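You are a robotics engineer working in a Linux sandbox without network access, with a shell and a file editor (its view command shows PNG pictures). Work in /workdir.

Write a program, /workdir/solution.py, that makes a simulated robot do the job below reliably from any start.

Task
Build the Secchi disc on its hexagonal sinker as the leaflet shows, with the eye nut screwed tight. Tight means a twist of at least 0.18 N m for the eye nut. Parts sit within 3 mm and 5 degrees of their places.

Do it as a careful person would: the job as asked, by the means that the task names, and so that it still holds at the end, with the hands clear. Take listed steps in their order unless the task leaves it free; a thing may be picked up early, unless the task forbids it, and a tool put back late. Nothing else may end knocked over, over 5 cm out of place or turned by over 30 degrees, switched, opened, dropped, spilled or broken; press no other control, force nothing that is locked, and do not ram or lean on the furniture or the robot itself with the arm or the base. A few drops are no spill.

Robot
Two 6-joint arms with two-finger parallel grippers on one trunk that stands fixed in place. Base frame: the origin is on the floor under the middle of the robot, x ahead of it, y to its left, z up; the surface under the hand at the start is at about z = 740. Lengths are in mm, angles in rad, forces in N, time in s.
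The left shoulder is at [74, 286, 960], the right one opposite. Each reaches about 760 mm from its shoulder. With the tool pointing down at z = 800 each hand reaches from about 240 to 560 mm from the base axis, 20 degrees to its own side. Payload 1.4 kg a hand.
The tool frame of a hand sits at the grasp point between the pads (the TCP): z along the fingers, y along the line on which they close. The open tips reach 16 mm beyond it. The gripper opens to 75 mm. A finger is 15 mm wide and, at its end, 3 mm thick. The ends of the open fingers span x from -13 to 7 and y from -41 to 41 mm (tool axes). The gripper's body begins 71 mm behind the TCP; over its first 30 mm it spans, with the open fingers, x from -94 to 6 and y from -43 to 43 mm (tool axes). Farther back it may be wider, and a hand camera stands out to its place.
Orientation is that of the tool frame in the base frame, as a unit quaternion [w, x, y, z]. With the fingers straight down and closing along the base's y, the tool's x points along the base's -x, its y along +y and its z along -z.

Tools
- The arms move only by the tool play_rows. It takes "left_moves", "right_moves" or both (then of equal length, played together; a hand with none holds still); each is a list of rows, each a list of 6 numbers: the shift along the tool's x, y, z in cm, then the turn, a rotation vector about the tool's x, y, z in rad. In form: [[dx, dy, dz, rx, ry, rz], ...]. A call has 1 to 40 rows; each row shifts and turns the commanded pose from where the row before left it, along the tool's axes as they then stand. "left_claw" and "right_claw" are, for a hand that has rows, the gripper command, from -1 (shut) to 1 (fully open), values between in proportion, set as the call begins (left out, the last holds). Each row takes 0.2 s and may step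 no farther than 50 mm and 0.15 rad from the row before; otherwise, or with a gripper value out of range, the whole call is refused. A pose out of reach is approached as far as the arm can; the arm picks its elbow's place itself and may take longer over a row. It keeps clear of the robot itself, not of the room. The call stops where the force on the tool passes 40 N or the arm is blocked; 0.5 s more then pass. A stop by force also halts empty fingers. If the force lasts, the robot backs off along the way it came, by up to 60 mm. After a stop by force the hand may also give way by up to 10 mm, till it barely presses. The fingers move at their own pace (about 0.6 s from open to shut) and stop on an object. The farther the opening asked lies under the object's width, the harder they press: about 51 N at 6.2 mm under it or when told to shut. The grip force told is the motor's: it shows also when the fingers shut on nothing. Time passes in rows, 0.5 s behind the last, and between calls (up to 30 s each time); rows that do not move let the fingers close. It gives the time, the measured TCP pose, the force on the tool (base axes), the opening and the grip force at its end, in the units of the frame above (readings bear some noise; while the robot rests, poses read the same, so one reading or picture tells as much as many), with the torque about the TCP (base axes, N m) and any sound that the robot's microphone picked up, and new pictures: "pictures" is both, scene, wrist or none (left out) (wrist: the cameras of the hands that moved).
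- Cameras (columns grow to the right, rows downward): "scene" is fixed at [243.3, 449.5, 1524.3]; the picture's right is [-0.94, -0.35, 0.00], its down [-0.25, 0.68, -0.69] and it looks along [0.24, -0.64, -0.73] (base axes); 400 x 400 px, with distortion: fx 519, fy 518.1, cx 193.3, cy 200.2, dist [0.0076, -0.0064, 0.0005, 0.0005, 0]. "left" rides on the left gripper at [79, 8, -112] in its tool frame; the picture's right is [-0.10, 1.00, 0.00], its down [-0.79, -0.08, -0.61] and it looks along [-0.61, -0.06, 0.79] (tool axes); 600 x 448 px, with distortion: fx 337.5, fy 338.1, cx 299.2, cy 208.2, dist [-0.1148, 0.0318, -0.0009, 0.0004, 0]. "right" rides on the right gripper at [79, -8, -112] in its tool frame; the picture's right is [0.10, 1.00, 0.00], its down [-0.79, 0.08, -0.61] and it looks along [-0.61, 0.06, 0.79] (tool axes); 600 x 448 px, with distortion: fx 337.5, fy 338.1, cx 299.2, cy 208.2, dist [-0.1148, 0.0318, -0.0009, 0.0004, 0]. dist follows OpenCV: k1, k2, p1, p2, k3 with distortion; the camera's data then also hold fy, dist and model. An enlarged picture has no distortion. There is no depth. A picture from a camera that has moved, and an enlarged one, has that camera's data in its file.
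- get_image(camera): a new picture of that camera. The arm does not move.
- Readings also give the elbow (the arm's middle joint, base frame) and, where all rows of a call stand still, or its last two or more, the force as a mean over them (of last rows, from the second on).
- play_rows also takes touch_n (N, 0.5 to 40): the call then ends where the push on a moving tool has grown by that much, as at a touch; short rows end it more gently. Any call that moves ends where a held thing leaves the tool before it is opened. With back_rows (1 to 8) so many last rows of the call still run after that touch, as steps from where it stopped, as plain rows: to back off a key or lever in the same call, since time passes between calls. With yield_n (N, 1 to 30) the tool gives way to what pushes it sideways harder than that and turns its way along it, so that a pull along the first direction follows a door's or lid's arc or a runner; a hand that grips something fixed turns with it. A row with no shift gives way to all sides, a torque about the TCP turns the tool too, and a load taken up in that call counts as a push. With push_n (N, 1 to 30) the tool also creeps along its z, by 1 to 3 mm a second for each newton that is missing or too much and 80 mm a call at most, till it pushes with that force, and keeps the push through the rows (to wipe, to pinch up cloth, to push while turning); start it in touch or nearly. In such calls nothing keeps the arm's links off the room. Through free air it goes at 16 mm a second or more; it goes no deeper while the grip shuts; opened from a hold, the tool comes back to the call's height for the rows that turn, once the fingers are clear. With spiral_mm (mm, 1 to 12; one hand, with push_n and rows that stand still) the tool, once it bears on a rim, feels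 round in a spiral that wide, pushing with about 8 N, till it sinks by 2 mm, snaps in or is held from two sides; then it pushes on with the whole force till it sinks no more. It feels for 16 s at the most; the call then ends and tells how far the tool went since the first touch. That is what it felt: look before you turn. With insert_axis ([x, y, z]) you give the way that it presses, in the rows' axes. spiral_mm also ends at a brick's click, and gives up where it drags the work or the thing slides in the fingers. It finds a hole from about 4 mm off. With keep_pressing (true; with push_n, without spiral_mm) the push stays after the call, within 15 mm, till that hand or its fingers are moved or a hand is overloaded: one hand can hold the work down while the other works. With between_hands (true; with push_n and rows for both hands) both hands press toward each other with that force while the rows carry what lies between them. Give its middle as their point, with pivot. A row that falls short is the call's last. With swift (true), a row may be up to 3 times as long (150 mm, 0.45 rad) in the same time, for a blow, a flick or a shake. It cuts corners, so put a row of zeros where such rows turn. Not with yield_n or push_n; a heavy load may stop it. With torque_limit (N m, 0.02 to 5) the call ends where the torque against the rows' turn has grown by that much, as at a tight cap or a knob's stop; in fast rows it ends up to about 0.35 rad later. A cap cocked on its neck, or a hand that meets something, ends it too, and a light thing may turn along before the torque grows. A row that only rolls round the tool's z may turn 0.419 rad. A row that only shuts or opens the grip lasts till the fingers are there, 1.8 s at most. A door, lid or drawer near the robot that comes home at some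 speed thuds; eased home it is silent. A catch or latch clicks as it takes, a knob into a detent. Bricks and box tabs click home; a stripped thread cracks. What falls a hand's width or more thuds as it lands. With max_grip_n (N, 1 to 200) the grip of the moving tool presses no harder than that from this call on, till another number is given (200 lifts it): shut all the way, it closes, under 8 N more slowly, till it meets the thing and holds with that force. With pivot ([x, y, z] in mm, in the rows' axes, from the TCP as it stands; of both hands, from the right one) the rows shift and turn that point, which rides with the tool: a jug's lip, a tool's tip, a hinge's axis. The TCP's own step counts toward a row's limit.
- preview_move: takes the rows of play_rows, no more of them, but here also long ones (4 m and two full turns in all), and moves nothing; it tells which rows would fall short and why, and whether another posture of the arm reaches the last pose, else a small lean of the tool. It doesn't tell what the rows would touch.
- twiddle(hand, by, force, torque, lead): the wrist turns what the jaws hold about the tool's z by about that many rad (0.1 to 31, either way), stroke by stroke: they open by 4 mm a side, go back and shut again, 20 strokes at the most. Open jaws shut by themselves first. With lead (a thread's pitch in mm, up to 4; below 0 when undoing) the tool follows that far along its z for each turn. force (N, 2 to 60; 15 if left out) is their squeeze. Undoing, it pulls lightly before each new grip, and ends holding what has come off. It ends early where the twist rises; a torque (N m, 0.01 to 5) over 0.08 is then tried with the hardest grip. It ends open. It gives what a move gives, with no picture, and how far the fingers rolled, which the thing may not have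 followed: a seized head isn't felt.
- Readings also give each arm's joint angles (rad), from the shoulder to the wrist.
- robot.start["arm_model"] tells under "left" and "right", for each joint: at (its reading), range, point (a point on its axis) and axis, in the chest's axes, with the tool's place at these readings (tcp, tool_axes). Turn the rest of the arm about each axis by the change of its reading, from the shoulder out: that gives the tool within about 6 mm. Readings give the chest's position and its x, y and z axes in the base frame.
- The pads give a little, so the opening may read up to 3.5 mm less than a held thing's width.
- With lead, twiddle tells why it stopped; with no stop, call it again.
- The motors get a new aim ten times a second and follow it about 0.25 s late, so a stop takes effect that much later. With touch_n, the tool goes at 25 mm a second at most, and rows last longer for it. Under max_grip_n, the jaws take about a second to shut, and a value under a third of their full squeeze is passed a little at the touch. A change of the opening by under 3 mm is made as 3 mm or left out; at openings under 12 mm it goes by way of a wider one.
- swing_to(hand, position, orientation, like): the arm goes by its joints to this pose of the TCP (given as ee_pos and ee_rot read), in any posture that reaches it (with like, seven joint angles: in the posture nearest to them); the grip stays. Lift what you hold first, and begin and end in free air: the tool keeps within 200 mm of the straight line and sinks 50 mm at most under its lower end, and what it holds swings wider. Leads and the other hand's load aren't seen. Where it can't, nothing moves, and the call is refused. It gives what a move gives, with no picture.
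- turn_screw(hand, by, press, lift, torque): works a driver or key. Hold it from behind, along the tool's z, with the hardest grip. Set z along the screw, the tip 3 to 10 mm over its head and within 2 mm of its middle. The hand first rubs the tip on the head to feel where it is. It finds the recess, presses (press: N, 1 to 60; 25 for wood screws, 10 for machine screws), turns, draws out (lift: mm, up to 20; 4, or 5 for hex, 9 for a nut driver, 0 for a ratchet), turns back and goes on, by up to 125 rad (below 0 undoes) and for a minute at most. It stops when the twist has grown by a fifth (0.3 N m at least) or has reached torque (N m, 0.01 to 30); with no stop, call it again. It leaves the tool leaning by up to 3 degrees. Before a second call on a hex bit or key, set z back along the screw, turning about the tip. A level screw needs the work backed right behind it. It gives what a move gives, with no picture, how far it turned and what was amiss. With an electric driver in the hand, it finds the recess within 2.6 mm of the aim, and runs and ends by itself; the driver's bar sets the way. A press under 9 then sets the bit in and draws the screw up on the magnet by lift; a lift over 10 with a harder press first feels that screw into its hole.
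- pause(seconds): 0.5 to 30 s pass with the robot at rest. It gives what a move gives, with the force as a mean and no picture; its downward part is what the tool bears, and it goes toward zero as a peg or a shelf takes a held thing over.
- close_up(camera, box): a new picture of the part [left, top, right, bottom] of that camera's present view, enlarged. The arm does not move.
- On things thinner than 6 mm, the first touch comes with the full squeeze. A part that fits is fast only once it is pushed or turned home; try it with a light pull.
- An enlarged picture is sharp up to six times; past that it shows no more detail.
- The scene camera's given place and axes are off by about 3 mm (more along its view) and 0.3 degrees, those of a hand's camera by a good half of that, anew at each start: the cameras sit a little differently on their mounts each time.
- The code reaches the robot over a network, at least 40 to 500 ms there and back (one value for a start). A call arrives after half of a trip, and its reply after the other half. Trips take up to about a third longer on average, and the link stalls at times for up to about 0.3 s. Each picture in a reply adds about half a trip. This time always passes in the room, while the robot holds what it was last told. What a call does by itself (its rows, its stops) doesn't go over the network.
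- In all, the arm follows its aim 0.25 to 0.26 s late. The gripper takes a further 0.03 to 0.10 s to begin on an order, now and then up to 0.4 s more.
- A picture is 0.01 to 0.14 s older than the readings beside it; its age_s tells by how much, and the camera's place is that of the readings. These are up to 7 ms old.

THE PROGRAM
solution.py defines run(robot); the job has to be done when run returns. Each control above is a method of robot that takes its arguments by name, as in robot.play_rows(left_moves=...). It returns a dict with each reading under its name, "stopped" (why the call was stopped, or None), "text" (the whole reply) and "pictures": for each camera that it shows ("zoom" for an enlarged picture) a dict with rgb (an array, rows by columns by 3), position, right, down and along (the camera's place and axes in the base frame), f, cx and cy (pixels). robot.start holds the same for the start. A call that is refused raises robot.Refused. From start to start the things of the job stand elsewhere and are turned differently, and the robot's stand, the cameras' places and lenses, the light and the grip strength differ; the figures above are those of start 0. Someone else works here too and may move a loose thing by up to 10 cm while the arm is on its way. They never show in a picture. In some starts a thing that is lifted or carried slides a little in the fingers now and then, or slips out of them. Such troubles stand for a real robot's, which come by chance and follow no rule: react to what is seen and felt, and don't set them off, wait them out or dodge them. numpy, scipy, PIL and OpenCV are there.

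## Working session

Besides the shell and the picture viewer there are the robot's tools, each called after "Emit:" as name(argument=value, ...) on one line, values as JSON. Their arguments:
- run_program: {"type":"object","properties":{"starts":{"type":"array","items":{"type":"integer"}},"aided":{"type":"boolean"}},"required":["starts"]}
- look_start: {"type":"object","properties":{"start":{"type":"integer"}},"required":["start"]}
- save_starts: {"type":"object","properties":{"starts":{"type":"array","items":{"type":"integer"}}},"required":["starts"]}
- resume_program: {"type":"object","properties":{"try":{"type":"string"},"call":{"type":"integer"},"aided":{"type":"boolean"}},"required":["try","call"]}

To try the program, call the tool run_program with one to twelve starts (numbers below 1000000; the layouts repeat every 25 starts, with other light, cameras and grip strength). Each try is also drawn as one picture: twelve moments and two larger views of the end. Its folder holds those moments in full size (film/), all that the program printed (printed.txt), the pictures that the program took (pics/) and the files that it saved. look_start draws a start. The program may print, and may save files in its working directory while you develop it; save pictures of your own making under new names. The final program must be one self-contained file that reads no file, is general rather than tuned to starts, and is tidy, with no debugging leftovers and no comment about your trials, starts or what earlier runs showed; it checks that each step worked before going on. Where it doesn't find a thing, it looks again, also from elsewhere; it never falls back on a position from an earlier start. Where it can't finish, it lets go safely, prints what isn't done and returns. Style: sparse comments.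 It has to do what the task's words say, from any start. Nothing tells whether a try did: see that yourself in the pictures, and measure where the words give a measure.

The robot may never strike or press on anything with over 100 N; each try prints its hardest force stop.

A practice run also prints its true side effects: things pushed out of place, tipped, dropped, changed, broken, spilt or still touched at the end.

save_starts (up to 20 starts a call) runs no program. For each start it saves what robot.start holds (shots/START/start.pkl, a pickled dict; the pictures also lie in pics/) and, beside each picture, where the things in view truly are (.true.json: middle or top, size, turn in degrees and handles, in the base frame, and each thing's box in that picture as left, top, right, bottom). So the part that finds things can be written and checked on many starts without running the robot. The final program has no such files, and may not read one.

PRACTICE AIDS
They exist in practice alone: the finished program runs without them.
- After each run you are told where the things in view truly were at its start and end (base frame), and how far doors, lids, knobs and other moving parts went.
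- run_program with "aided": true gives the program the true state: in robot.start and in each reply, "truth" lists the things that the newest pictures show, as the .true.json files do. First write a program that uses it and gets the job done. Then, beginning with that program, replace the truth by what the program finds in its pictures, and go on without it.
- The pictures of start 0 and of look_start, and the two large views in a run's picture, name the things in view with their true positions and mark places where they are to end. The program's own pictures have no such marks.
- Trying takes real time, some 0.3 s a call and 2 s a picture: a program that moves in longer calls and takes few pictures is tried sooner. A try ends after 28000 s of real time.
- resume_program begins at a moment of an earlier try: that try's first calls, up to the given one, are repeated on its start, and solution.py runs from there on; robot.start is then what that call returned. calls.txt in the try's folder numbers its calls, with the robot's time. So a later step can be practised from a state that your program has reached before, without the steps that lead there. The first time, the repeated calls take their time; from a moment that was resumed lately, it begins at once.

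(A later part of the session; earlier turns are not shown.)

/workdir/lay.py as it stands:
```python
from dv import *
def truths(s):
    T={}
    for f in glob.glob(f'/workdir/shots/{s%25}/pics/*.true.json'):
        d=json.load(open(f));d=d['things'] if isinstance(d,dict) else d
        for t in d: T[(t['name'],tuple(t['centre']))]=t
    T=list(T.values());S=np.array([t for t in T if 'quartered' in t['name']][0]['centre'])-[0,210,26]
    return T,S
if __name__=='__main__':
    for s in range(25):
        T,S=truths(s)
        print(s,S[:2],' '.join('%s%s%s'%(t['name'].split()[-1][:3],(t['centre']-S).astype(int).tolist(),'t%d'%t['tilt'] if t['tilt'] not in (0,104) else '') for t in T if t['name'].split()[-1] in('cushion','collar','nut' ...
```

```bash
cd /workdir; cat dev/bench.py dev/plan.py
```

```text
COVERED = 135.0  # a part nearer to the stud than this can't be taken once the disc is on
SURE, GOOD = 0.6, 0.75  # shares of a shape that lie on edges
TIGHT = 0.5  # N m as read, which takes in the joints' friction


def green_votes(view, step):
    """Rays on a grid over the picture, each with +1 where it meets green and -1 elsewhere."""
    v, u = np.mgrid[3:view.h:step, 3:view.w:step].reshape(2, -1)
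    r, g, _ = view.smooth[v, u].T
    rays = view.rays(np.stack([u, v], 1))
    keep = (view.hidden[v, u] == 0) & (rays[:, 2] < -0.2)
    return rays[keep], np.where(g - r > 0.17 * (g + 15), 1.0, -1.0)[keep]


class Bench:
    """What is where: the loose parts, and the stack on the sinker."""

    def __init__(self):
        self.cushions = [Ring('cushion', 17.0, 8.0, RED, 20) for _ in range(2)]
        self.disc, self.collar, self.nut = Disc(), Ring('collar', 15.0, 9.0, YELLOW, 30), Nut()
        self.disc.put(np.eye(3), STAND_AT + (STAND_H + Disc.foot) * UP)
        self.parts = [self.disc, *self.cushions, self.collar, self.nut]
        self.stack = []

    @property
    def held(self):
        return next((part for part in self.parts if part.hand is not None), None)

    def top(self):
        return HEX_H + sum(part.height for part in self.stack if part is not self.nut)

    def loose(self):
        return [part for part in self.parts if part not in self.stack and part is not self.held]

    def next_part(self):
        rest = [part for part in (*self.cushions, self.collar, self.nut) if part not in self.stack]
        if len(self.stack) == 1:
            return self.disc
        return min(rest[:-2], key=lambda part: np.inf if part.t is None else np.linalg.norm(part.t[:2]), default=rest[0])

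    def seated(self, part):
        """Whether a part sits on top of the stack; the nut may be anywhere on its thread."""
        if part.t is None or part.hand is not None:
            return False
        x, y, z = part.sole() - self.top() * UP
        if part is self.nut and part.steady:
            return np.hypot(x, y) < 10 and z > -10
        turn = wrap(2 * yaw_of(part.R)) / 2 if part is self.disc else 0
        return np.hypot(x, y) < 3 and -3 < z < (11 if part is self.nut else 3) and part.R[2, 2] > np.cos(0.12) and abs(turn) < 0.05

    def room(self, P, but=None):
        """The distance from these points to all but the table and the board."""
        others = [part.distance(P) for part in self.parts if part.t is not None and part not in (but, self.held)]
        return np.min([fixture_depth(P)] + others, 0)

    def landmarks(self, eye):
        """The edges of all that has a fixed place on the board."""
        disc, rings = self.disc, [part for part in self.stack if isinstance(part, Ring)]
        E = [board_edges(eye), sinker_edges(eye)] + [stud_edges(eye, self.top())] * (self.nut not in self.stack)
        E = np.concatenate(E + [ring.placed_edges(eye)[::2] for ring in rings])
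        if disc.t is not None:
            E = E[disc.crossing(eye, E[:, :3] - eye) > 1]
            E = np.r_[E, disc.placed_edges(eye)] if disc.steady else E
        for ring in rings:
            E = E[unhidden(E[:, :3], eye, ring.distance)]
        return E

    def green_depth(self, eye, rays):
        """How far inside the board's open green each ray lands."""
        def level(z):
            return eye + rays * ((z - eye[..., 2:]) / np.minimum(rays[..., 2:], -1e-3))
        depth = np.minimum(-off_board(level(-2)), np.linalg.norm(level(9)[..., :2], axis=-1) - 38)
        if self.disc.t is None:
            return depth
        return np.minimum(depth, np.linalg.norm((level(self.disc.t[2] + Disc.face) - self.disc.t)[..., :2], axis=-1) - Disc.r)

    def guess_board(self, arm, pic):
        """Lays the board on the green in a picture, wherever and however turned that is."""
        view = arm.adopt(pic)
        rays, vote = green_votes(view, 14)
        if (vote > 0).sum() < 25:
            return False
        hits = view.t - rays[vote > 0] * (view.t[2] / rays[vote > 0, 2:])
        shifts = np.median(hits, 0) + np.mgrid[-240:241:20, -240:241:20, 0:1].reshape(3, -1).T
        found = []
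        for turn in np.radians(np.arange(-80, 81, 8)):
            merit = np.tanh(self.green_depth(((view.t - shifts) @ rz(turn))[:, None], rays @ rz(turn)) / 15) @ vote
            found.append((merit.max(), turn, *shifts[merit.argmax()]))
        _, turn, *shift = max(found)
        arm.correct(np.r_[arm.error[:BOARD.start], arm.to_base(np.array(shift), np.eye(3))[0][:2], arm.error[BOARD][2] + turn])
        return True

    def rough_fit(self, view, S):
        """The turn and shift, of covariance S, that lay the board on the green in a picture."""
        rays, vote = green_votes(view, 7)
        L = np.linalg.cholesky(S)

        def cost(z, soft):
            x = L @ z
            R = rot(x[:3])
            return z @ z - 0.25 * soft ** -0.5 * vote @ np.tanh(self.green_depth((view.t - x[3:]) @ R, rays @ R) / soft)
        z = np.zeros(6)
        for soft in (15, 4):
            z = minimize(cost, z, args=(soft,), method='L-BFGS-B', options=dict(eps=1e-3, maxiter=40)).x
        return L @ z

    def calibrate(self, arm, pic, slid=0.0):
        """Corrects the arm's pose by the board's edges in a picture of its camera; tells if they were found."""
        view, best = self.view(arm, pic), None
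        for rough, slid, gain in ((False, slid, 0), (True, slid, 0.05), (True, 1.0, 0.15)):
            A, S, cov = arm.doubt(slid)
            if rough or np.sqrt(np.diag(S))[3:].max() < 4:
                reaches, start = ((9, 7, 5), self.rough_fit(view, S)) if rough else ((), None)
                fit = Fit([view], self.landmarks, np.eye(3), np.zeros(3), S, reaches + (4, 3, 2, 1.5, 1), start)
                log('cal', arm.name, int(rough), slid, np.degrees(fit.x[:3]), fit.x[3:], np.sqrt(np.diag(S))[3:], round(fit.support, 2), fit.count)  # dbg
                if best is None or fit.support > best[0].support + gain:
                    best = fit, A, S, cov
                if best[0].support > SURE or fit.count < 100:
                    break
        keep('cal', view, None, best[0])  # dbg
        if best[0].support < 0.4 or best[0].count < 40:
            return False
        arm.learn(*best)
        return True

    def view(self, arm, pic):
        view = arm.adopt(pic)
        if self.held is not None:
            view.hide(self.held.outline(), 4)
        return view

    def signs(self, view, part):
        """Where the picture looks like this part, apart from what other things account for."""
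        signs = part.signs(view).astype(np.uint8)
        known = [drum(SOCKET_R + 2, -1, SOCKET_H), drum(HEX_R + 2, 0, HEX_H + 1), drum(STUD_R + 2, 0, STUD_H + 2)]
        known += [other.outline() for other in self.parts if other.t is not None and other not in (part, self.disc)]
        if part is self.nut:
            known.append(drum(STAND_R + 3, 0, PIN_H) + STAND_AT)
            if self.disc.t is not None:
                known.append(drum(Disc.hub + 2, Disc.face, Disc.height - Disc.foot) @ self.disc.R.T + self.disc.t)
            E = self.landmarks(view.t)
            for P, T in zip(E[:, :3], E[:, 3:6]):
                if view.sees(P, -20):
                    ends = np.rint(view.project([P - 22 * T, P + 22 * T])).astype(int)
                    cv2.line(signs, tuple(ends[0]), tuple(ends[1]), 0, int(5 + 5 * view.scale(P)))
        for X in known:
            view.hide(X, 3, signs, 0)
        return signs * (cv2.dilate(view.hidden, np.ones((7, 7))) == 0)

    def surface(self, view, uv, lift):
        """The point of the disc, board or table under what is seen at uv, `lift` mm above it."""
        ray = view.rays(uv)
        k = np.inf if self.disc.t is None or self.disc is self.held else self.disc.crossing(view.t - lift * UP, ray)
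        if k < np.inf:
            return view.t + k * ray - (lift - 2) * UP
        X = view.on_level(uv, lift)
        return view.on_level(uv, lift + (TABLE if off_board(X) > 0 else 0)) - lift * UP

    def spots(self, view, part):
        """The likeliest pixels of a part in a picture."""
        grid = np.mgrid[-330:WALL_X - 30:2, -520:460:2, 4:5][..., 0].transpose(1, 2, 0)
        uv = view.project(grid)
        level = sample(self.signs(view, part).astype(np.float32), uv) * view.sees(grid) * (backdrop_depth(grid) > 10)
        level = cv2.GaussianBlur(level, (0, 0), part.size / 5)
        peaks = np.argwhere((level == cv2.dilate(level, np.ones((21, 21)))) & (level > 0.1))
        return [uv[i, j] for i, j in sorted(peaks, key=lambda ij: -level[tuple(ij)])[:3]]

    def gone(self, view, part):
        """Whether the picture shows a part's place without the part."""
        X = part.t + 0.7 * (part.outline() - part.t)
        if not view.sees(X).all():
            return False
        inside = np.zeros_like(view.hidden)
        view.hide(X, 0, inside)
        return part.signs(view)[inside > 0].mean() < 0.08

    def cover(self, view, part, X):
        """Masks what stands between the camera and a part at X."""
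        disc = self.disc
        if part is not disc and disc.t is not None and (X - disc.t) @ disc.R[:, 2] < Disc.face - 3:
            view.hide(disc.outline(), 2)
        if np.linalg.norm(view.t[:2] - X[:2]) > np.linalg.norm(view.t[:2]) + 20:
            for hull in (drum(SOCKET_R - 2, 0, SOCKET_H), drum(HEX_R, 0, HEX_H), drum(STUD_R, 0, STUD_H)):
                view.hide(hull)
        return view

    def identify(self, view, part, X, best=None):
        """Looks for a part round the point X of the surface; gives the best fit, if any."""
        def lay(R, t, uv):
            for _ in range(3):
                t = view.on_level(uv, t[2])
                P = part.skin @ R.T + t
                t = t - UP * (P[:, 2] - X[2] if X[2] > 1 else np.minimum(floor_depth(P), stand_depth(P))).min()
            return t
        uv, middle = view.project(X + 8 * UP), part.skin.mean(0)
        poses = [(R, view.on_level(uv, z + R[2] @ middle) - R @ middle) for R, z in part.rests(X)]
        return hunt(view, part.edges, poses, max(16, 0.4 * part.size), [0.15, 0.15, 0.15, 3, 3, 2.5], lay, best)


HOVER, WRENCH_GAP = 45.0, 54.0
LEANS = (0.0, 0.2, 0.35, 0.5, 0.63, 0.75)
Grasp = namedtuple('Grasp', 'merit arm p R width gap')


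def tipped(R, axis, tilt=0.0):
    """The tool's axes R, turned as little as it takes to give `axis` of the tool this tilt from upright."""
    a = R @ axis
    return rot(unit(np.cross(a, UP) + [1e-9, 0, 0]) * (np.arccos(np.clip(a[2], -1, 1)) - tilt)) @ R


def heading(R):
    return np.arctan2(-R[0, 1], R[1, 1])


def hold_of(part, grasp):
    """The part's pose in the axes of the hand that takes it like this."""
    return grasp.R.T @ part.R, (part.t - grasp.p) @ grasp.R


def wrench_pose(eye, yaw, lean):
    """The pose whose pads lie on the faces of the nut's eye, above its boss."""
    R = tool_rot(yaw, lean)
    return eye + rz(yaw) @ [20 * lean - 11, 0, -11.5] - R @ FINGER_CORNER, R


def standing_tilt(nut, R, hold):
    """The least tilt at which the nut, held like this, can be set on its foot with the hand clear of the table."""
    (Rh, th), balls = hold, hand_balls(50)
    for tilt in np.arange(0, 0.37, 0.04):
        up = tipped(R, Rh[:, 2], tilt)[2]
        if (balls[:, :3] @ up - balls[:, 3]).min() - ((nut.skin @ Rh.T + th) @ up).min() > 11:
            return tilt
    return None


class Planner:
    """Chooses poses and paths that the arms reach and that keep clear of what is on the bench."""

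    def __init__(self, bench):
        self.bench = bench

    def ease(self, arm, p, R):
        """How much reach the arm has to spare at a pose, in about mm; below 0 it is out of reach."""
        base_p, base_R = arm.to_base(p, R)
        q, spare = inverse(arm.side, base_p, base_R)
        camera = base_p + base_R @ CAMERA_AT
        if spare < -25 or abs(q[5]) > 2.15 or (camera[2] < 1000 and camera[0] < 205):
            return -25.0
        q, spare = inverse(arm.side, *arm.reading_for(p, R, 2))
        return min(spare - 10, 250 * (np.minimum(q - Q_LOW, Q_HIGH - q).min() - 0.06), 50.0)

    def clearance(self, p, R, gap, part=None):
        """The hand's distance from all things, but for the fingers' from the floor and from `part`, which comes second."""
        balls = hand_balls(round(gap))
        P, r = balls[:, :3] @ R.T + p, balls[:, 3]
        near = floor_depth(P) - r
        if part is not None and part.hand is None:
            near = np.minimum(near, part.distance(P) - r)
        return min((self.bench.room(P, part) - r).min(), near[r > 0].min()), near[r == 0].min()

    def freedom(self, arm, p, R):
        """The distance of a hand and its load from all things."""
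        free, part = min(self.clearance(p, R, arm.gap)), self.bench.held
        if part is not None:
            Rh, th = part.pose
            P = (part.skin @ Rh.T + th) @ R.T + p
            free = min(free, self.bench.room(P).min(), floor_depth(P).min(), part.depth(((STUD_H * UP - p) @ R - th) @ Rh))
        return free

    def route(self, arm, p, R):
        """The joint angles at the corners of the lowest clear way to a pose."""
        def joints(p, R):
            return np.clip(arm.joints_for(p, R), Q_LOW + 0.03, Q_HIGH - 0.03)
        goal, routes = joints(p, R), []
        enough = min(26 if self.bench.held is self.bench.disc else 14, self.freedom(arm, arm.p, arm.R) - 1, self.freedom(arm, p, R) - 1)
        low = min(arm.p[2], p[2])
        for level in low + np.array([0, 25, 50, 80, 115, 150, 200]):
            stops = [joints(np.r_[arm.p[:2], level], arm.R)] if level > arm.p[2] + 5 else []
            stops += [joints(np.r_[p[:2], level], R), goal] if level > p[2] + 5 else [goal]
            free = np.inf
            for a, b in zip([arm.q] + stops, stops):
                for k in np.linspace(0, 1, int(np.abs(b - a).max() / 0.035) + 2)[1:]:
                    free = min(free, self.freedom(arm, *true_pose(arm.side, a + k * (b - a), 0, arm.error)))
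            routes.append((free, stops))
            if free >= enough:
                break
        return max(routes, key=lambda route: route[0])

    def vantage(self, arm, X, swerve=0.0, distance=330.0):
        """A pose from which the hand's camera sees X past the finger tips."""
        for far in (distance, 0.8 * distance):
            for lean in (-0.1, 0.05, 0.2, 0.35, 0.5, 0.7):
                R = tool_rot(arm.bearing(X) + swerve, lean)
                p = X - R @ (CAMERA_AT + far * unit([-0.42, 0, 0.9]))
                if self.ease(arm, p, R) > 12 and self.freedom(arm, p, R) > 25:
                    return p, R
        return None

    def grasp(self, arms, part, onward):
        """The best grasp of a part; `onward` rates what can be done with it afterwards."""
        options = []
        for G, middle, bite, width in part.grasps():
            for lean in LEANS:
                R = G @ tool_rot(0, lean)
                p = middle + G @ [-6 * (1 - lean / 0.785), 0, -bite] - R @ FINGER_CORNER
                eases = {arm: min(self.ease(arm, p + h * UP, R) for h in (0, HOVER)) for arm in arms}
                if max(eases.values()) < 0:
                    continue
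                for gap in (width + 14, width + 8):
                    lift = max(0.0, 0.8 - self.clearance(p, R, gap, part)[1])
                    p_up = p + lift * UP
                    clear = min(self.clearance(p_up + h * UP, R, g, part)[0] for h, g in ((0, gap), (0, width), (10, gap), (25, gap)))
                    for arm, ease in eases.items():
                        if lift < 3 and clear > 1 and ease >= 0:
                            merit = (2 * min(clear, 8) + 0.3 * ease - 8 * abs(lean - 0.5) - 3 * lift + 0.8 * (gap - width)
                                     - 3 * abs(wrap(heading(R) - arm.bearing(p))) - min(2.0, 8 * np.linalg.norm(rotvec(R @ arm.R.T))))
                            options.append(Grasp(merit, arm, p_up, R, width, gap))
                    if clear > 8:
                        break
        best = None
        for g in sorted(options, key=lambda g: -g.merit)[:150]:
            if best is not None and g.merit <= best.merit:
                break
            merit = g.merit + onward(g.arm, g.R, hold_of(part, g), g.gap)
            if merit > (-np.inf if best is None else best.merit):
                best = g._replace(merit=merit)
        return best

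    def at_stud(self, arm, part, R, hold, gap):
        """The best tool axes for threading a part that is held like this, with their merit (0 at best)."""
        Rh, th = hold
        sole, level = th - part.foot * Rh[:, 2], tipped(R, Rh[:, 2])
        if part is self.bench.disc:
            spin = -yaw_of(level @ Rh)
            turns = [(spin + a, 0.0) for a in (0, np.pi)]
        else:
            turns = [(arm.bearing(np.zeros(3)) - heading(level) + a, 3 * abs(a)) for a in (0, -0.3, 0.3, -0.6, 0.6, -0.9, 0.9)]
        best = -np.inf, None
        for turn, cost in turns:
            if -cost > best[0]:
                R = rz(turn) @ level
                places = [z * UP - R @ sole for z in (STUD_H + 16, self.bench.top())]
                ease = min(self.ease(arm, p, R) for p in places)
                clear = self.clearance(places[1] + 10 * UP, R, gap, part)[0] if ease >= 0 else 0
                merit = 0.3 * (ease - 50) + min(clear - 8, 0) - cost
                if ease >= 0 and clear > 3 and merit > best[0]:
                    best = merit, R
        return best

    def spot(self, arm, part):
        """A pose that sets the held part on a free place where the disc won't cover it; the nut on its foot, if that can be."""
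        Rh, th = part.pose
        tilt = standing_tilt(part, arm.R, part.pose) if part is self.bench.nut else 0.0
        level = tipped(arm.R, Rh[:, 2], part.lying_tilt if tilt is None else tilt)
        lowest = min(((part.skin @ Rh.T + th) @ level[2]).min(), (hand_balls(round(arm.gap))[:20, :3] @ level[2]).min())
        grid = np.mgrid[-190:61:25, -380:321:25, 0:1].reshape(3, -1).T.astype(float)
        grid[off_board(grid) > 0, 2] = TABLE
        space = np.minimum(self.bench.room(grid + 10 * UP) - part.size, np.abs(off_board(grid)) + (50 if part is self.bench.disc else 15 - part.size))
        costs = 0.03 * np.linalg.norm(grid - part.t, axis=1) + 0.2 * np.maximum(50 - space, 0)
        costs[(space < 20) | (np.linalg.norm(grid[:, :2], axis=1) < COVERED + 25)] = np.inf
        best = -np.inf, None
        for i in np.argsort(costs):
            for turn in (0, 0.5, -0.5, 1.0, -1.0, 1.4, -1.4, 1.7, -1.7, 1.9, -1.9):
                merit = -costs[i] - 2 * abs(turn)
                if merit <= best[0]:
                    break
                R = rz(arm.bearing(grid[i]) + turn - heading(level)) @ level
                p = np.r_[grid[i, :2] - (R @ th)[:2], grid[i, 2] - lowest]
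                if part is self.bench.nut and not self.can_retake(arm, R @ Rh, p + R @ th):
                    merit -= 30
                if merit > best[0]:
                    ease = min(self.ease(arm, p + h * UP, R) for h in (0, HOVER))
                    merit += 0.3 * (min(ease, 35) - 35)
                    if ease >= 0 and merit > best[0] and self.clearance(p, R, arm.gap + 14)[0] > 8:
                        best = merit, (p, R)
        return best[1]

    def can_retake(self, arm, R, t):
        """Whether the nut, set down like this, can be taken with the lean that its next move needs."""
        if R[2, 2] > 0.9:
            tools = [tool_rot(yaw_of(R) + a, 0.55) for a in (-np.pi / 2, np.pi / 2)]
        else:
            tools = [tool_rot(np.arctan2(-R[1, 2], -R[0, 2]), 0.72)]
        poses = [(t - tool @ [1.5, 0, 12], tool) for tool in tools]
        return any(self.ease(arm, *pose) > 20 and self.clearance(*pose, 50)[0] > 8 for pose in poses)

    def sweep(self, arm, eye):
        """The merit, lean and first and last heading of the best stroke round the stud."""
        strokes = []
        for lean in np.arange(0.45, 1.2, 0.1):
            ends = []
            for way in (1, -1):
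                yaw = arm.bearing(eye)
                for _ in range(30):
                    p, R = wrench_pose(eye, yaw + 0.04 * way, lean)
                    if self.ease(arm, p, R) < 3 or self.clearance(p, R, WRENCH_GAP, self.bench.nut)[0] < 8:
                        break
                    yaw += 0.04 * way
                ends.append(yaw)
            strokes.append((3 * min(ends[0] - ends[1], 2.3) - lean, lean, *ends))
        return max(strokes)
```

```bash
cd /workdir; sed -n 1,250p dev/job.py
```

```text
class Trouble(Exception):
    pass


class OutOfReach(Trouble):
    pass


class Job:
    def __init__(self, robot):
        self.bench = Bench()
        self.plan = Planner(self.bench)
        self.arms = [Arm(robot, 'right'), Arm(robot, 'left')]
        self.arm, self.board_found, self.undoing, self.tight = None, False, False, False

    # Moving

    def park(self):
        if self.arm is not None:
            self.travel(self.arm, *true_pose(self.arm.side, self.arm.home, 0, self.arm.error))
            self.arm = None

    def travel(self, arm, p, R, gap=None):
        if arm is not self.arm:
            self.park()
        self.arm = arm
        if gap is not None and abs(gap - arm.gap) > 3:
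            arm.grip(gap)
        free, stops = self.plan.route(arm, p, R)
        log('travel', arm.name, p, round(free, 1), len(stops))  # dbg
        if free < -2:
            raise Trouble('no clear way for the %s hand' % arm.name)
        sag = arm.sag() if self.bench.held is self.bench.disc else 0
        for q in stops:
            if arm.swing([q + sag], rest=1):
                raise Trouble('the %s hand was stopped on its way' % arm.name)

    def rise(self, height):
        """Goes straight up; what is on the stud is taken right off it."""
        part = self.bench.held
        if part is not None and np.linalg.norm(part.sole()[:2]) < 10:
            height = max(height, STUD_H + 20 - part.sole()[2])
        self.arm.lift(height, 10 if part is self.bench.disc else height)

    def let_go(self):
        part = self.bench.held
        R = tipped(part.R, UP) if part.R[2, 2] > 0.9 else part.R
        part.put(R, part.sole() + part.foot * R[:, 2])
        self.arm.grip(min(75, self.arm.gap + 14))

    # Looking

    def scan(self):
        """Corrects the arm by a picture, notes which parts have gone from their places and looks for missing ones."""
        arm, bench = self.arm, self.bench
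        pic = arm.look()
        bench.calibrate(arm, pic)
        view = bench.view(arm, pic)
        for part in bench.loose():
            if part.t is not None and bench.gone(bench.cover(bench.view(arm, pic), part, part.t), part):
                log('gone', part.name, truly(self, part))  # dbg
                part.lose()
        for part in bench.loose():
            if part.t is None and part.last_seen is not None and np.linalg.norm(part.last_seen[:2]) < 70:
                self.find_on_stud(part)
            for uv in bench.spots(view, part) if part.t is None else ():
                X = bench.surface(view, uv, 8)
                fit = bench.identify(self.zoom(part, X + 8 * UP, 22), part, X)
                log('spot', part.name, X, fit and (round(fit.support, 2), fit.t, fit.R[:, 2]))  # dbg
                if fit is not None and fit.support > SURE:
                    part.put(fit.R, fit.t)
                    break

    def zoom(self, part, X, margin=10):
        view = self.arm.adopt(self.arm.zoom(X, part.size + margin))
        if self.bench.held not in (None, part):
            view.hide(self.bench.held.outline(), 4)
        return self.bench.cover(view, part, X)

    def visit(self, X, swerve=0.0, distance=330.0, arms=None):
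        """Looks at X with the hand that gets there best."""
        for arm in arms or sorted(self.arms, key=lambda arm: abs(arm.bearing(X)) - 0.3 * (arm is self.arm)):
            pose = self.plan.vantage(arm, np.array(X, float), swerve * arm.side, distance)
            if pose is not None:
                self.travel(arm, *pose, gap=75)
                return self.scan()

    def find_board(self, pictures):
        """Lets each arm find the board and learn its own errors from it."""
        for arm in sorted(self.arms, key=lambda arm: abs(arm.read[0][1])):
            arm.find_mount(pictures[arm.name])
            arm.swing([arm.home], gap=75)
        for arm in self.arms[::-1]:
            self.park()
            for x, y, yaw in ((340, 190, 0.2), (300, 60, 0.0), (340, 330, -0.1), (260, 200, 0.4)):
                arm.swing([inverse(arm.side, np.array([x, arm.side * y, 980.0]), tool_rot(-arm.side * yaw))[0]], rest=1)
                pic = arm.look()
                if self.bench.guess_board(arm, pic) and self.bench.calibrate(arm, pic):
                    break
            else:
                arm.swing([arm.home])
                raise Trouble('the board was not found')
            self.arm = arm
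            self.scan()
            self.visit([0, 100 * (arm.side > 0), 0], 0.3, 270, [arm])
        self.board_found = True

    def find(self, part):
        """Looks from one place after another until a part is found."""
        places = [(0, -200), (-20, -40), (-130, -120), (0, 110), (-20, -340), (-150, 100), (-170, -300), (-40, 330)]
        if part.last_seen is not None:
            places.insert(0, part.last_seen[:2])
        for swerve, (x, y) in product((0.0, 0.5, -0.5), places):
            if part.t is None:
                self.visit([x, y, 0], swerve)
        if part.t is None:
            raise OutOfReach('the %s was not found' % part.name)

    def find_on_stud(self, part):
        view = self.zoom(part, (self.bench.top() + STUD_H + part.height) / 2 * UP, 35)
        heights = np.arange(self.bench.top(), STUD_H + 1, 5.0)
        poses = [(R, (z + part.foot) * UP) for R, _ in part.rests(np.array([-50.0, 0, 0])) if R[2, 2] > 0.999 for z in heights]
        fits = [Fit([view], part.edges, R, t, [0.06, 0.06, 0.1, 1, 1, 3], (4, 3, 2, 1.2, 0.7)) for _, R, t, _ in search(view, part.edges, poses, 3)[:4]]
        for fit in sorted(fits, key=lambda fit: -fit.support)[:1]:
            log('on stud', part.name, round(fit.support, 2), fit.t)  # dbg
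            if fit.support > GOOD:
                part.put(fit.R, fit.t)

    def measure(self, part):
        """Refits a lying part in an enlarged picture; if it isn't there, it counts as lost."""
        view = self.zoom(part, part.t)
        fit = Fit([view], part.edges, part.R, part.t, [0.06, 0.06, 0.1, 2.5, 2.5, 1.2], (4, 3, 2, 1.2, 0.7, 0.5))
        if fit.support < GOOD:
            other = self.bench.identify(view, part, self.bench.surface(view, view.project(part.t), 6))
            fit = other if other is not None and other.support > fit.support + 0.08 else fit
        log('measure', part.name, round(fit.support, 2), fit.count, fit.t, fit.R[:, 2], round(np.degrees(yaw_of(fit.R)), 1), truly(self, part, fit))  # dbg
        keep('measure', view, part, fit)  # dbg
        if fit.support < SURE:
            part.lose()
            return False
        part.put(fit.R, fit.t)
        return True

    def measure_held(self):
        """Refits the held part in an enlarged picture."""
        arm, part = self.arm, self.bench.held
        if arm.gap < EMPTY:
            raise Trouble('the %s slipped out' % part.name)
        view, T = self.zoom(part, part.t), np.kron(np.eye(2), arm.R)
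        give = 0.1 if part is self.bench.nut else 0.02
        cov = T @ np.diag(np.square([give, 0.08, give, 1.5, 0.6, 1.5])) @ T.T
        fit = first = Fit([view], part.edges, part.R, part.t, cov, (3, 2, 1.2, 0.7, 0.5))
        if fit.support < GOOD:
            poses = [(rot(a * arm.R[:, 1]) @ part.R, part.t) for a in np.arange(-0.75, 0.8, 0.125)]
            for _, R, t, uv in search(view, part.edges, poses, 9)[:4]:
                t = view.t + view.rays(uv) * ((t - view.t) @ view.R[:, 2])
                other = Fit([view], part.edges, R, t, 3 * cov, (3, 2, 1.2, 0.7, 0.5))
                if other.support > fit.support + 0.04 and other.count > 0.7 * first.count:
                    fit = other
        log('held', part.name, round(fit.support, 2), fit.count, (fit.t - arm.p) @ arm.R, fit.R[:, 2] @ arm.R, arm.gap, fit.t, truly(self, part, fit))  # dbg
        keep('held', view, part, fit, arm)  # dbg
        if fit.support < 0.45:
            raise Trouble('the %s is not in the fingers as it should be' % part.name)
        part.put(fit.R, fit.t, arm)

    # Handling

    def approach(self, part, onward):
        """Hovers over a part that has been measured from there; gives the grasp."""
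        measured = False
        for _ in range(6):
            self.find(part)
            g = self.plan.grasp(self.arms, part, onward)
            if g is None:
                part.lose()
                raise OutOfReach('there is no way to take the %s' % part.name)
            log('grasp', part.name, g.arm.name, round(g.merit, 1), g.p, round(wrap(heading(g.R) - g.arm.bearing(g.p)), 2), round(np.arctan2(-g.R[2, 0], -g.R[2, 2]), 2), g.gap)  # dbg
            if measured and np.linalg.norm(g.p + HOVER * UP - g.arm.p) < 15 and np.linalg.norm(rotvec(g.R @ g.arm.R.T)) < 0.2:
                return g
            self.travel(g.arm, g.p + HOVER * UP, g.R, g.gap)
            self.scan()
            measured = part.t is not None and self.measure(part)
        raise Trouble('the %s keeps moving' % part.name)

    def pick(self, part, onward):
        """Takes a part with a grasp that `onward` rates well."""
        g = self.approach(part, onward)
        arm, planned = g.arm, part.t
        arm.go(g.p + 14 * UP, g.R, step=8, gap=g.gap)
        arm.settle(g.p + 14 * UP, g.R, 2.0, 3.0)
        self.bench.calibrate(arm, arm.look())
        for _ in range(6):
            if not self.measure(part) or np.linalg.norm(part.t - planned) > 6:
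                raise Trouble('the %s is not where it was' % part.name)
            p = g.p + (part.t - planned) * [1, 1, 0.5]
            miss = arm.miss(p, g.R, FINGER_CORNER) @ rz(heading(g.R))
            log('miss', miss, arm.force)  # dbg
            if (np.abs(miss) < [1.7, 2.5, 1.7]).all():
                break
            arm.settle(p + 4 * UP, g.R, 1.0, 1.8)
            arm.lower(p, g.R, 3)
        else:
            raise Trouble('the fingers do not get to the %s' % part.name)
        arm.grip(0, part.force)
        log('gap', arm.gap, arm.reply[arm.name + '_gripper_force'], arm.p - p, arm.force)  # dbg
        if not -5 < arm.gap - g.width < 3:
            arm.grip(g.gap)
            raise Trouble('the fingers missed the %s' % part.name)
        part.put(part.R, part.t, arm)
        part.steady = False
        self.rise(HOVER)
        self.measure_held()

    def set_aside(self):
        arm, part = self.arm, self.bench.held
        for _ in range(3):
            pose = self.plan.spot(arm, part)
            if pose is None:
                raise Trouble('there is no free place for the %s' % part.name)
            self.travel(arm, pose[0] + 30 * UP, pose[1])
            self.scan()
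            if self.bench.room(part.outline() - 20 * UP).min() > 5:
                break
        arm.settle(pose[0] + 12 * UP, pose[1], 3, 4)
        arm.lower(*pose, 5)
        log('aside', part.name, part.t, part.R[:, 2], arm.p - pose[0], truly(self, part))  # dbg
        self.let_go()
        self.rise(HOVER)
        self.scan()
        if part.t is not None:
            self.measure(part)

    def move_aside(self, part):
        """Moves a part out of the way; the nut is stood up, or else laid so that it can be."""
        def onward(arm, R, hold, gap):
            tilt = standing_tilt(part, R, hold) if part is self.bench.nut else 0.0
            return -30.0 if tilt is None else -30 * tilt
        self.pick(part, onward)
        self.set_aside()

    def pose_for(self, X, R):
        """The tool's pose, near the axes R, that holds the part upright with the mouth of its hole at X."""
        part = self.bench.held
        Rh, th = part.pose
        R = tipped(R, Rh[:, 2])
        if part is self.bench.disc:
            R = rz(-wrap(2 * yaw_of(R @ Rh)) / 2) @ R
        return X - R @ part.mouth(), R
```

```bash
cd /workdir; sed -n 250,470p dev/job.py; cat dev/dbg.py
```

```text
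        return X - R @ part.mouth(), R

    def aim_at_stud(self, xy, R):
        """Holds the part's mouth just over the stud."""
        arm, part = self.arm, self.bench.held
        for _ in range(3):
            arm.settle(*self.pose_for(np.r_[xy, STUD_H + 3.5], R), 0.6, 1.5, part.mouth())
            self.bench.calibrate(arm, arm.look())
            self.measure_held()
            if np.linalg.norm(part.sole()[:2] - xy) < 1.0 and part.R[2, 2] > np.cos(0.03):
                break

    def thread(self):
        """Puts the held part over the stud and lowers it as far as it goes; each miss tells where the stud is not."""
        arm, part, bench = self.arm, self.bench.held, self.bench
        _, R = self.plan.at_stud(arm, part, arm.R, part.pose, arm.gap + 14)
        if R is None:
            raise Trouble('the %s cannot be brought to the stud as it is held' % part.name)
        self.travel(arm, *self.pose_for((STUD_H + (30 if part is bench.disc else 18)) * UP, R))
        bench.calibrate(arm, arm.look())
        self.measure_held()
        places = np.mgrid[-6:6.1:0.5, -5:5.1:0.5].reshape(2, -1).T
        odds = np.exp(-0.5 * np.square(places / [2.3, 1.4]).sum(1))
        places = places @ rz(heading(R))[:2, :2].T
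        entered = STUD_H - (2.3 if part is bench.nut else 4.5)

        def near(xy):
            return np.exp(-0.5 * (np.linalg.norm(places - xy, axis=1) / 1.3) ** 3)
        for _ in range(12):
            xy = max(places, key=lambda xy: near(xy) @ odds)
            self.aim_at_stud(xy, R)
            above, start = arm.aim, part.sole()[:2]
            arm.lower(*self.pose_for(np.r_[xy, STUD_H - 7], R), 2.5, part.mouth())
            self.measure_held()
            log('try', xy, start, part.sole())  # dbg
            if part.sole()[2] < entered:
                break
            odds *= (1 - 0.55 * near((start + xy) / 2)) * (1 - 0.7 * near(part.sole()[:2]))
            arm.send([(above[0] + 4 * UP, above[1])], step=4)
        else:
            raise Trouble('the %s does not find the stud' % part.name)
        if part is not bench.nut:
            arm.lower(*self.pose_for(np.r_[part.sole()[:2], bench.top() + 0.5], R), 7, part.mouth())
        self.let_go()
        self.rise(max(HOVER, STUD_H + 30 - arm.p[2]))

    def inspect(self, part):
        """Measures a part that should sit on the stud; tells whether it does."""
        self.visit(part.t, 0.0, 320 if part is self.bench.disc else 240)
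        return part.t is not None and self.measure(part) and self.bench.seated(part)

    def rehearse(self, part, onward):
        """Corrects the empty arm where it will thread a part that hides the board from its camera."""
        g = self.plan.grasp(self.arms, part, onward)
        R = g and self.plan.at_stud(g.arm, part, g.R, hold_of(part, g), g.gap)[1]
        if R is not None:
            p = STUD_H * UP - R @ g.R.T @ (part.sole() - g.p)
            for height in (60, 15):
                self.travel(g.arm, p + height * UP, R, 75)
                self.scan()

    def mount(self, part):
        bench = self.bench

        def onward(arm, R, hold, gap):
            return max(-60, self.plan.at_stud(arm, part, R, hold, gap)[0])
        if not bench.seated(part):
            if part is bench.disc:
                self.rehearse(part, onward)
            self.pick(part, onward)
            self.thread()
            if not self.inspect(part):
                raise Trouble('the %s does not sit on the stud' % part.name)
        part.put(tipped(part.R, UP), (part.t[2] if part is bench.nut else bench.top() + part.foot) * UP)
        part.steady = True
        bench.stack.append(part)

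    # Screwing

    def stroke(self, eye, yaw, last, lean):
        """Turns the nut on with a light grip, which gives way at the stop, and from there in small steps with a growing one."""
        arm, force = self.arm, 12
        arm.grip(0, force)
        log('stroke', arm.gap, arm.twist, truly(self, self.bench.nut))  # dbg
        while arm.twist < TIGHT:
            if arm.gap < EMPTY:
                raise Trouble('the fingers missed the eye nut')
            if yaw < last + 0.01:
                return False
            resists = arm.gap > 10 or arm.twist > 0.25
            force = max(force + 5, 22) if resists else 12
            yaw = max(yaw - (0.03 if resists else 0.35), last)
            stopped = arm.nudge(*wrench_pose(eye, yaw, lean), 0.6 if resists else 1.0, turn=0.08, gap=0, max_grip_n=min(force, 50), rest=2 * resists)
            log('turn', round(yaw, 2), force, arm.twist, arm.gap, arm.force, arm.p - wrench_pose(eye, yaw, lean)[0])  # dbg
            if stopped:
                raise Trouble('the hand was stopped while it turned the eye nut')
        return True

    def screw(self):
        bench, nut = self.bench, self.bench.nut
        sweeps = {arm: self.plan.sweep(arm, nut.t) for arm in self.arms}
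        arm = max(self.arms, key=lambda arm: sweeps[arm][0] + 0.25 * (arm is self.arm))
        _, lean, first, last = sweeps[arm]
        log('sweep', arm.name, np.array(sweeps[arm]))  # dbg
        yaw, eye = (first + last) / 2, nut.t.copy()
        self.travel(arm, *wrench_pose(eye + HOVER * UP, yaw, lean), gap=WRENCH_GAP)
        bench.calibrate(arm, arm.look())
        arm.go(*wrench_pose(eye, yaw, lean), step=10)
        for count in range(24):
            arm.send([arm.reading_for(*wrench_pose(eye, a, lean)) for a in np.linspace(yaw, first, 20)[1:]], turn=0.13)
            if count % 4 == 0:
                bench.calibrate(arm, arm.look(), 0.05)
            arm.settle(*wrench_pose(eye, first, lean), 1.5, 2.0, tries=6)
            try:
                tight = self.stroke(eye, first, last, lean)
            finally:
                arm.grip(WRENCH_GAP)
            yaw, eye[2] = last, max(eye[2] - 0.6, bench.top() + nut.foot)
            nut.put(rz(heading(arm.R)), eye.copy())
            if tight:
                break
        self.rise(HOVER)
        return tight

    def fasten(self):
        """Screws the nut on and checks that it stopped on the collar."""
        bench, nut = self.bench, self.bench.nut
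        try:
            tight = self.screw()
        except Trouble:
            nut.lose()
            raise
        finally:
            bench.stack.remove(nut)
        if not self.inspect(nut):
            raise Trouble('the eye nut is not on the stud')
        self.mount(nut)
        if not tight or nut.sole()[2] > bench.top() + 2.5:
            raise Trouble('the eye nut is not tight on the collar')
        self.tight = True

    # The whole job

    def step(self):
        bench = self.bench
        if bench.held is not None:
            return self.set_aside()
        if bench.nut in bench.stack:
            return self.fasten()
        if self.undoing and bench.disc in bench.stack:
            return self.move_aside(bench.stack.pop())
        self.undoing = False
        for part in bench.loose() if bench.disc not in bench.stack else ():
            self.find(part)
        part = bench.next_part()
        self.find(part)
        if part is bench.nut and not part.stands():
            return self.move_aside(part)
        if part is bench.disc:
            for other in bench.loose():
                if other is not part and np.linalg.norm(other.t[:2]) < COVERED:
                    return self.move_aside(other)
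        self.mount(part)

    def back_off(self):
        if self.arm is not None:
            self.rise(30)
            if self.bench.held is not None and self.arm.gap < EMPTY:
                self.bench.held.lose()

    def work(self, robot):
        misses = 0
        for _ in range(40):
            try:
                if not self.board_found:
                    self.find_board(robot.start['pictures'])
                checkpoint(self)  # dbg
                self.step()
                misses = 0
            except (Trouble, robot.Refused) as trouble:
                print('Trying again:', trouble)
                misses = misses + 1 if isinstance(trouble, OutOfReach) else 0
                self.undoing = misses == 2
                self.back_off()
            if self.tight or misses > 3:
                break

    def finish(self):
        """Leaves the hands empty and clear."""
        if self.bench.held is not None:
            try:
                self.set_aside()
            except Trouble:
                self.back_off()
        if self.bench.held is not None:
            self.arm.lower(np.r_[self.arm.p[:2], TABLE], self.arm.R, 8)
            self.let_go()
            self.rise(HOVER)
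        self.park()


def run(robot):
    job = Job(robot)
    resume(job)  # dbg
    try:
        job.work(robot)
        job.finish()
    except (Trouble, robot.Refused) as trouble:
        print('The hands are not clear:', trouble)
    missing = [part.name for part in job.bench.parts if part not in job.bench.stack]
    if missing:
        print('Not done: not on the sinker:', ', '.join(missing))
    print('The Secchi disc is built and its eye nut is tight.' if job.tight else 'Not done: the eye nut is not tight.')


import pickle, time, base64
np.set_printoptions(precision=2, suppress=True, linewidth=200)
LAST = {'n': 0, 'pics': 0, 'keep': [], 'ck': {}, 'calls': []}
RESUME = None
def log(*a):
    print('[%d]' % LAST['n'], *a, flush=True)
def tr(part, t):
    if 'board' not in LAST: return None
    b = LAST['board']; R = rz(np.radians(b['yaw'] + 90)); S = np.r_[b['centre'][:2], 748] - R @ [0, 50, 0]
    T = [t for t in LAST['T'] if (part.name if part.name != 'disc' else 'quartered') in t['name']]
    if not T or t is None: return None
    k = min(T, key=lambda k: np.linalg.norm((k['centre'] - S) @ R - t))
    return (k['centre'] - S) @ R, k['yaw'], k['tilt']
def truly(job, part, fit=None):
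    fit = fit or part
    k = tr(part, fit.t)
    if k is None: return 'true ?' if 'board' in LAST else ''
    c = fit.t - fit.R[:, 2] * {'eye nut': 6.5, 'disc': 3.0}.get(part.name, 0)
    return 'ERR %s yaw %s tilt %s' % (np.round(c - k[0], 1), k[1], k[2])
def keep(tag, view, part, fit, arm=None):
    LAST['keep'].append(dict(tag=tag, n=LAST['n'], pic=LAST['pics'], R=view.R, t=view.t, hidden=cv2.imencode('.png', view.hidden)[1].tobytes(), name=part and part.name,
        pR=part and part.R, pt=part and part.t, fR=fit.R, ft=fit.t, support=fit.support, true=part and tr(part, fit.t), arm=arm and (arm.p, arm.R, arm.gap),
        bench=bench_state(LAST['job'].bench)))
def bench_state(b):
    return [(p.pose, p.hand and p.hand.name, p.t is not None and (p.R, p.t), getattr(p, 'steady', False)) for p in b.parts], [b.parts.index(p) for p in b.stack]
def checkpoint(job):
    LAST['ck'][LAST['n']] = pickle.dumps((bench_state(job.bench), [(a.error, a.cov, a.q, a.play, a.mount, a.aim, {k: v for k, v in a.lens.__dict__.items() if k not in ('rgb', 'smooth', 'hidden')}) for a in job.arms], job.arm and job.arm.name, LAST['n']))
    log('STEP', [p.name for p in job.bench.stack], 'board', LAST.get('board', {}).get('centre'), LAST.get('board', {}).get('yaw'), 'cpu %.0f' % time.process_time())
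def resume(job):
    LAST['job'] = job
    if RESUME is None: return False
    (parts, stack), arms, name, LAST['n'] = pickle.loads(base64.b64decode(RESUME))
    by = {a.name: a for a in job.arms}
    for p, (pose, hand, _, steady) in zip(job.bench.parts, parts): p.pose, p.hand, p.steady = pose, by.get(hand), steady
    job.bench.stack = [job.bench.parts[i] for i in stack]
    for a, (a.error, a.cov, a.q, a.play, a.mount, a.aim, lens) in zip(job.arms, arms):
        a.lens = View.__new__(View); a.lens.__dict__.update(lens); a.correct(a.error)
    job.arm, job.board_found = by.get(name), True
    return True
class Spy:
    def __init__(self, robot):
        self.__dict__['r'] = robot
        self.note(robot.start)
    def note(self, r):
        T = r.get('truth')
        if isinstance(T, dict):
            T = T.get('things', sum([v['things'] if isinstance(v, dict) else v for v in T.values()], []))
        if T:
            LAST['T'] = T
            for t in T:
                if 'work board' in t['name']: LAST['board'] = t
        LAST['pics'] += len(r.get('pictures') or {})
        if r.get('sound'): log('SOUND', r['sound'])
        if r.get('stopped'): log('STOPPED', r['stopped'])
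    def __getattr__(self, k):
        f = getattr(self.r, k)
        if not callable(f) or k == 'Refused': return f
        def g(**kw):
            r = f(**kw); LAST['n'] += 1; self.note(r); return r
        return g
_run = run
def run(robot):
    try:
        _run(Spy(robot))
    finally:
        pickle.dump(LAST['keep'], open('keep.pkl', 'wb')); pickle.dump(LAST['ck'], open('ck.pkl', 'wb'))
```

```bash
cd /workdir; cat nt.py; echo ------; cat kp.py; echo -----; cat sm.sh; echo -----; cat fake.py; echo ----; cat dv.py; nproc; ls runs | tail -20
```

```text
from kp import *
import time
g=load_mods('kin','cam','fit','shapes','parts','arm','bench');globals().update(g)
for a in os.environ.get('P','BASE=0.1 SAT=60 TOP=4').split(): g[a.split('=')[0]]=eval(a.split('=')[1])
Q=os.environ.get('Q')
rng=np.random.default_rng(0)
bad=[];n=nb=0;T=0
for r in sys.argv[1:]:
    K=load_run(r,g)
    for k in K:
        if k['name']!='eye nut' or k['true'] is None or k['tag'] not in('measure','spot') or k['true'][0][2]>40: continue
        c,yaw,tilt=k['true'];v=view_of(k,g);B=bench_of(k,g)
        if np.linalg.norm(v.project(c)-[300,224])>150: continue
        X=B.surface(v,v.project(c),8)+np.r_[rng.normal(0,5,2),0]
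        t0=time.time();f=B.identify(v,B.nut,X);dt=time.time()-t0;T+=dt
        e=f.t-6.5*f.R[:,2]-c;ey=wrap(yaw_of(f.R)-np.radians(yaw));et=np.degrees(np.arccos(f.R[2,2]))-tilt
        ey=np.degrees(wrap(2*ey)/2);n+=1
        ok=np.linalg.norm(e)<3.5 and abs(ey)<5 and abs(et)<5
        if not ok or f.support<0.75:
            nb+=not ok
            if not Q: print(r,k['n'],'%.2f'%f.support,f.count,e,'%.0f %.0f'%(ey,et),tilt,'%.1fs'%dt,'' if ok else 'BAD')
            k=dict(k,fR=f.R,ft=f.t,support=f.support);bad.append(draw(k,g))
print(os.environ.get('P'),n,'bad',nb,'weak',len(bad)-nb,'%.2fs'%(T/n))
if bad: mont(bad[:9],'m.png',3)
------
# helpers for keep.pkl
from dv import *
def load_run(r,g):
    K=pickle.load(open(f'/workdir/runs/{r}/keep.pkl','rb'))
    F=sorted(glob.glob(f'/workdir/runs/{r}/pics/*.png'),key=lambda f:(int(os.path.basename(f).split('_')[0]),f))
    for k in K: k['file']=F[min(k['pic']-1,len(F)-1)]
    return K
def view_of(k,g):
    v=g['View'](pic(k['file']));v.R,v.t=k['R'],k['t'];v.hidden=cv2.imdecode(np.frombuffer(k['hidden'],np.uint8),0);return v
def bench_of(k,g):
    B=g['Bench']();parts,stack=k['bench']
    for p,(pose,hand,Rt,steady) in zip(B.parts,parts):
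        p.put(*Rt) if Rt else p.lose()
        p.steady=steady
    B.stack=[B.parts[i] for i in stack];return B
def part_of(k,B): return {'cushion':B.cushions[0],'collar':B.collar,'disc':B.disc,'eye nut':B.nut}[k['name']]
def draw(k,g,model=True):
    v=view_of(k,g);B=bench_of(k,g);I=v.rgb.copy()
    sh=B.landmarks if k['tag']=='cal' else part_of(k,B).edges
    E=g['moved'](sh((v.t-k['ft'])@k['fR']),k['fR'],k['ft']);E=E[v.sees(E[:,:3])]
    if model: dots(I,v.project(E[:,:3]),(0,255,255),r=1)
    cv2.putText(I,'%d %s %.2f'%(k['n'],k['tag'],k['support']),(5,20),0,.6,(255,0,255),2);return I
if __name__=='__main__':
    g=load_mods('kin','cam','fit','shapes','parts','arm','bench');K=load_run(sys.argv[1],g)
    ns=[int(a) for a in sys.argv[2:]]
    mont([draw(k,g) for k in K if k['n'] in ns],'m.png',3)
-----
#!/bin/bash
# compact summary of a run's log
for r in "$@"; do echo "== $r"; grep -E 'Trying|STOPPED|SOUND|\] (try|aside|gone|STEP|sweep|lost|tight)|Not done|Secchi|Traceback|Error|hands are' runs/$r/printed.txt | sed -E "s/ board .* cpu.*//; s/'//g; s/stopped in //; s/; the commanded.*//; s/ +/ /g; s/cushion, disc, cushion, collar/4/" | cut -c1-150 | head -${N:-45}; done
-----
# planner/logic test with a perfect fake robot, no pictures.  fake.py [-v] [-j seed] layouts
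import sys,time,types,traceback
from lay import *
g=load_mods('kin','cam','fit','shapes','parts','arm','bench','plan','job');globals().update(g)
V='-v' in sys.argv; JIT='-j' in sys.argv; OUT=[]
def lg(*a):
    if V and a[0] not in('down','turn','stroke','miss'): print('   ',*a)
    if a[0]=='grasp': lg.g='%s:%s m%.0f h%.1f l%.2f'%(a[1][:3],a[2][0],a[3],a[5],a[6])
    if a[0]=='gap': OUT.append(lg.g)
    if a[0]=='aside': OUT.append('>%d,%d t%.0f'%(*a[2][:2],np.degrees(np.arccos(min(1,a[3][2])))))
    if a[0]=='sweep': OUT.append('sweep %s l%.2f %.0f'%(a[1][0],a[2][1],np.degrees(a[2][2]-a[2][3])))
    if a[0]=='travel' and a[3]<5: OUT.append('free%.0f'%a[3])
g.update(log=lg,truly=lambda *a:'',keep=lambda *a:0,checkpoint=lambda *a:0,print=lambda *a:OUT.append('!! '+' '.join(map(str,a))) if 'is built' not in a[0] else 0)
class Fake:
    class Refused(Exception): pass
    def __init__(s):
        s.st={h:[np.array([250,430.*k,980]),DOWN.copy(),75.] for h,k in(('left',1),('right',-1))};s.tw=0;s.n=0;s.start=s.reply()
    def reply(s):
        r={'stopped':None,'pictures':{}}
        for h,(p,R,gap) in s.st.items():
            x,y,z,w=Rot.from_matrix(R).as_quat();q,sp=inverse(1 if h=='left' else -1,p,R)
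            if sp<0 or (q<Q_LOW).any() or (q>Q_HIGH).any(): OUT.append('REACH')
            r.update({h+'_ee_pos':p,h+'_ee_rot':[w,x,y,z],h+'_joint angles':np.insert(q,2,0),h+'_finger_gap':gap,h+'_force':[0,0,0],h+'_ft_torque':[0,0,s.tw],h+'_gripper_force':0})
        return r
    def play_rows(s,**k):
        s.n+=1
        for h,st in s.st.items():
            for row in k.get(h+'_moves',[]):
                assert np.linalg.norm(row[:3])<=5 and np.linalg.norm(row[3:])<=.15
                st[0]=st[0]+10*st[1]@row[:3];st[1]=st[1]@rot(row[3:])
            if h+'_claw' in k:
                c=(k[h+'_claw']+1)*37.5;B=s.job.bench
                if c==0:
                    if len(B.stack)==5: c=7;s.k=getattr(s,'k',0)+1;s.tw=.6*(B.nut.t[2]<106.1)
                    elif B.held: c=st[2]
                    else: c=s.g.width-1
                st[2]=c
        return s.reply()
def one(n):
    T,S=truths(n);rb=Fake();OUT.clear();t0=time.time();rng=np.random.default_rng(n)
    class J(Job):
        def scan(s):
            for p in s.bench.loose():
                if p.t is None: p.put(*p.was)
        def measure(s,p): return True
        def approach(s,*a):
            a[0].was=a[0].pose;rb.g=Job.approach(s,*a);return rb.g
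        def measure_held(s): pass
        def let_go(s):
            p=s.bench.held;Job.let_go(s)
            if p is s.bench.nut and p.stands() and np.linalg.norm(p.t[:2])>20: p.put(p.R,np.r_[p.t[:2],31+(TABLE if off_board(p.t)>0 else 0)])
    def res(job):
        rb.job=job;B=job.bench;B.calibrate=lambda *a:True;job.board_found=True
        for a in job.arms: a.look=lambda:None;a.correct(np.r_[a.error[:26],S[0],S[1],0])
        for t in T:
            c=t['centre']-S;R=np.eye(3)
            if 'nut' in t['name']: R=rz(np.radians(t['yaw']))@rx(np.radians(t['tilt']));B.nut.put(R,c+6.5*R[:,2])
            elif t['name'].split()[-1] in('cushion','collar'):
                if t['tilt']:
                    e=np.abs(c[:2]-BOARD_AT[:2])-BOARD_HALF;o=np.zeros(3);i=e.argmax();o[i]=np.sign((c-BOARD_AT)[i]);R=rot(np.cross(UP,o)*np.radians(t['tilt']))
                (B.collar if 'collar' in t['name'] else next(k for k in B.cushions if k.t is None)).put(R,c)
        if JIT:
            for p in B.parts[1:]:
                for _ in range(50):
                    X=p.t+np.r_[rng.uniform(-70,70,2),0];X[2]=TABLE if off_board(X)>0 else 0
                    if B.room(X+10*UP,p)>p.size+8 and abs(off_board(X))>p.size and np.linalg.norm(X-STAND_AT)>124:
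                        R,t=p.rests(X)[rng.integers(36) if p is B.nut else 0];p.put(R,t);break
        return True
    g['Job']=J;g['resume']=res
    try: run(rb)
    except Exception: OUT.append(traceback.format_exc())
    o=[k for i,k in enumerate(OUT) if i==0 or k!=OUT[i-1]]
    print(n,S[:2],rb.job.tight,'%.0fs'%(time.time()-t0),' | '.join(o),flush=True)
for n in [int(a) for a in sys.argv[1:] if a.isdigit()] or range(25): one(n)
----
import json,pickle,glob,os,sys,numpy as np,cv2
from PIL import Image
np.set_printoptions(precision=2,suppress=True,linewidth=170)
def load_mods(*names):
    g={}
    exec(''.join(open(f'/workdir/dev/{n}.py').read() for n in names),g)
    return g
def pic(path):
    path=path.replace('.png','')
    d=json.load(open(path+'.json'));d['rgb']=np.array(Image.open(path+'.png').convert('RGB'));return d
def dots(img,uv,col=(255,0,255),k=1,r=1):
    for u,v in np.reshape(uv,(-1,2)):
        if np.isfinite(u) and abs(u)<1e4 and abs(v)<1e4: cv2.circle(img,(int(round(((u+.5)*k-.5)*16)),int(round(((v+.5)*k-.5)*16))),int(r*16),col,-1,cv2.LINE_AA,4)
    return img
def big(img,k): return cv2.resize(img,None,fx=k,fy=k,interpolation=cv2.INTER_CUBIC)
def grid(img,k=2,step=50):
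    I=big(img,k)
    for x in range(0,img.shape[1],step):
        cv2.line(I,(x*k,0),(x*k,8),(255,255,0));cv2.putText(I,str(x),(x*k+2,18),0,.4,(255,255,0))
    for y in range(0,img.shape[0],step):
        cv2.line(I,(0,y*k),(8,y*k),(255,255,0));cv2.putText(I,str(y),(10,y*k+4),0,.4,(255,255,0))
    return I
from mont import mont
2
016_start113
016_start114
016_start115
016_start116
016_start117
016_start118
016_start119
016_start120
016_start121
016_start122
016_start123
017_start124
018_start124
018_start125
019_start126
019_start130
019_start131
019_start133
019_start137
019_start148
```

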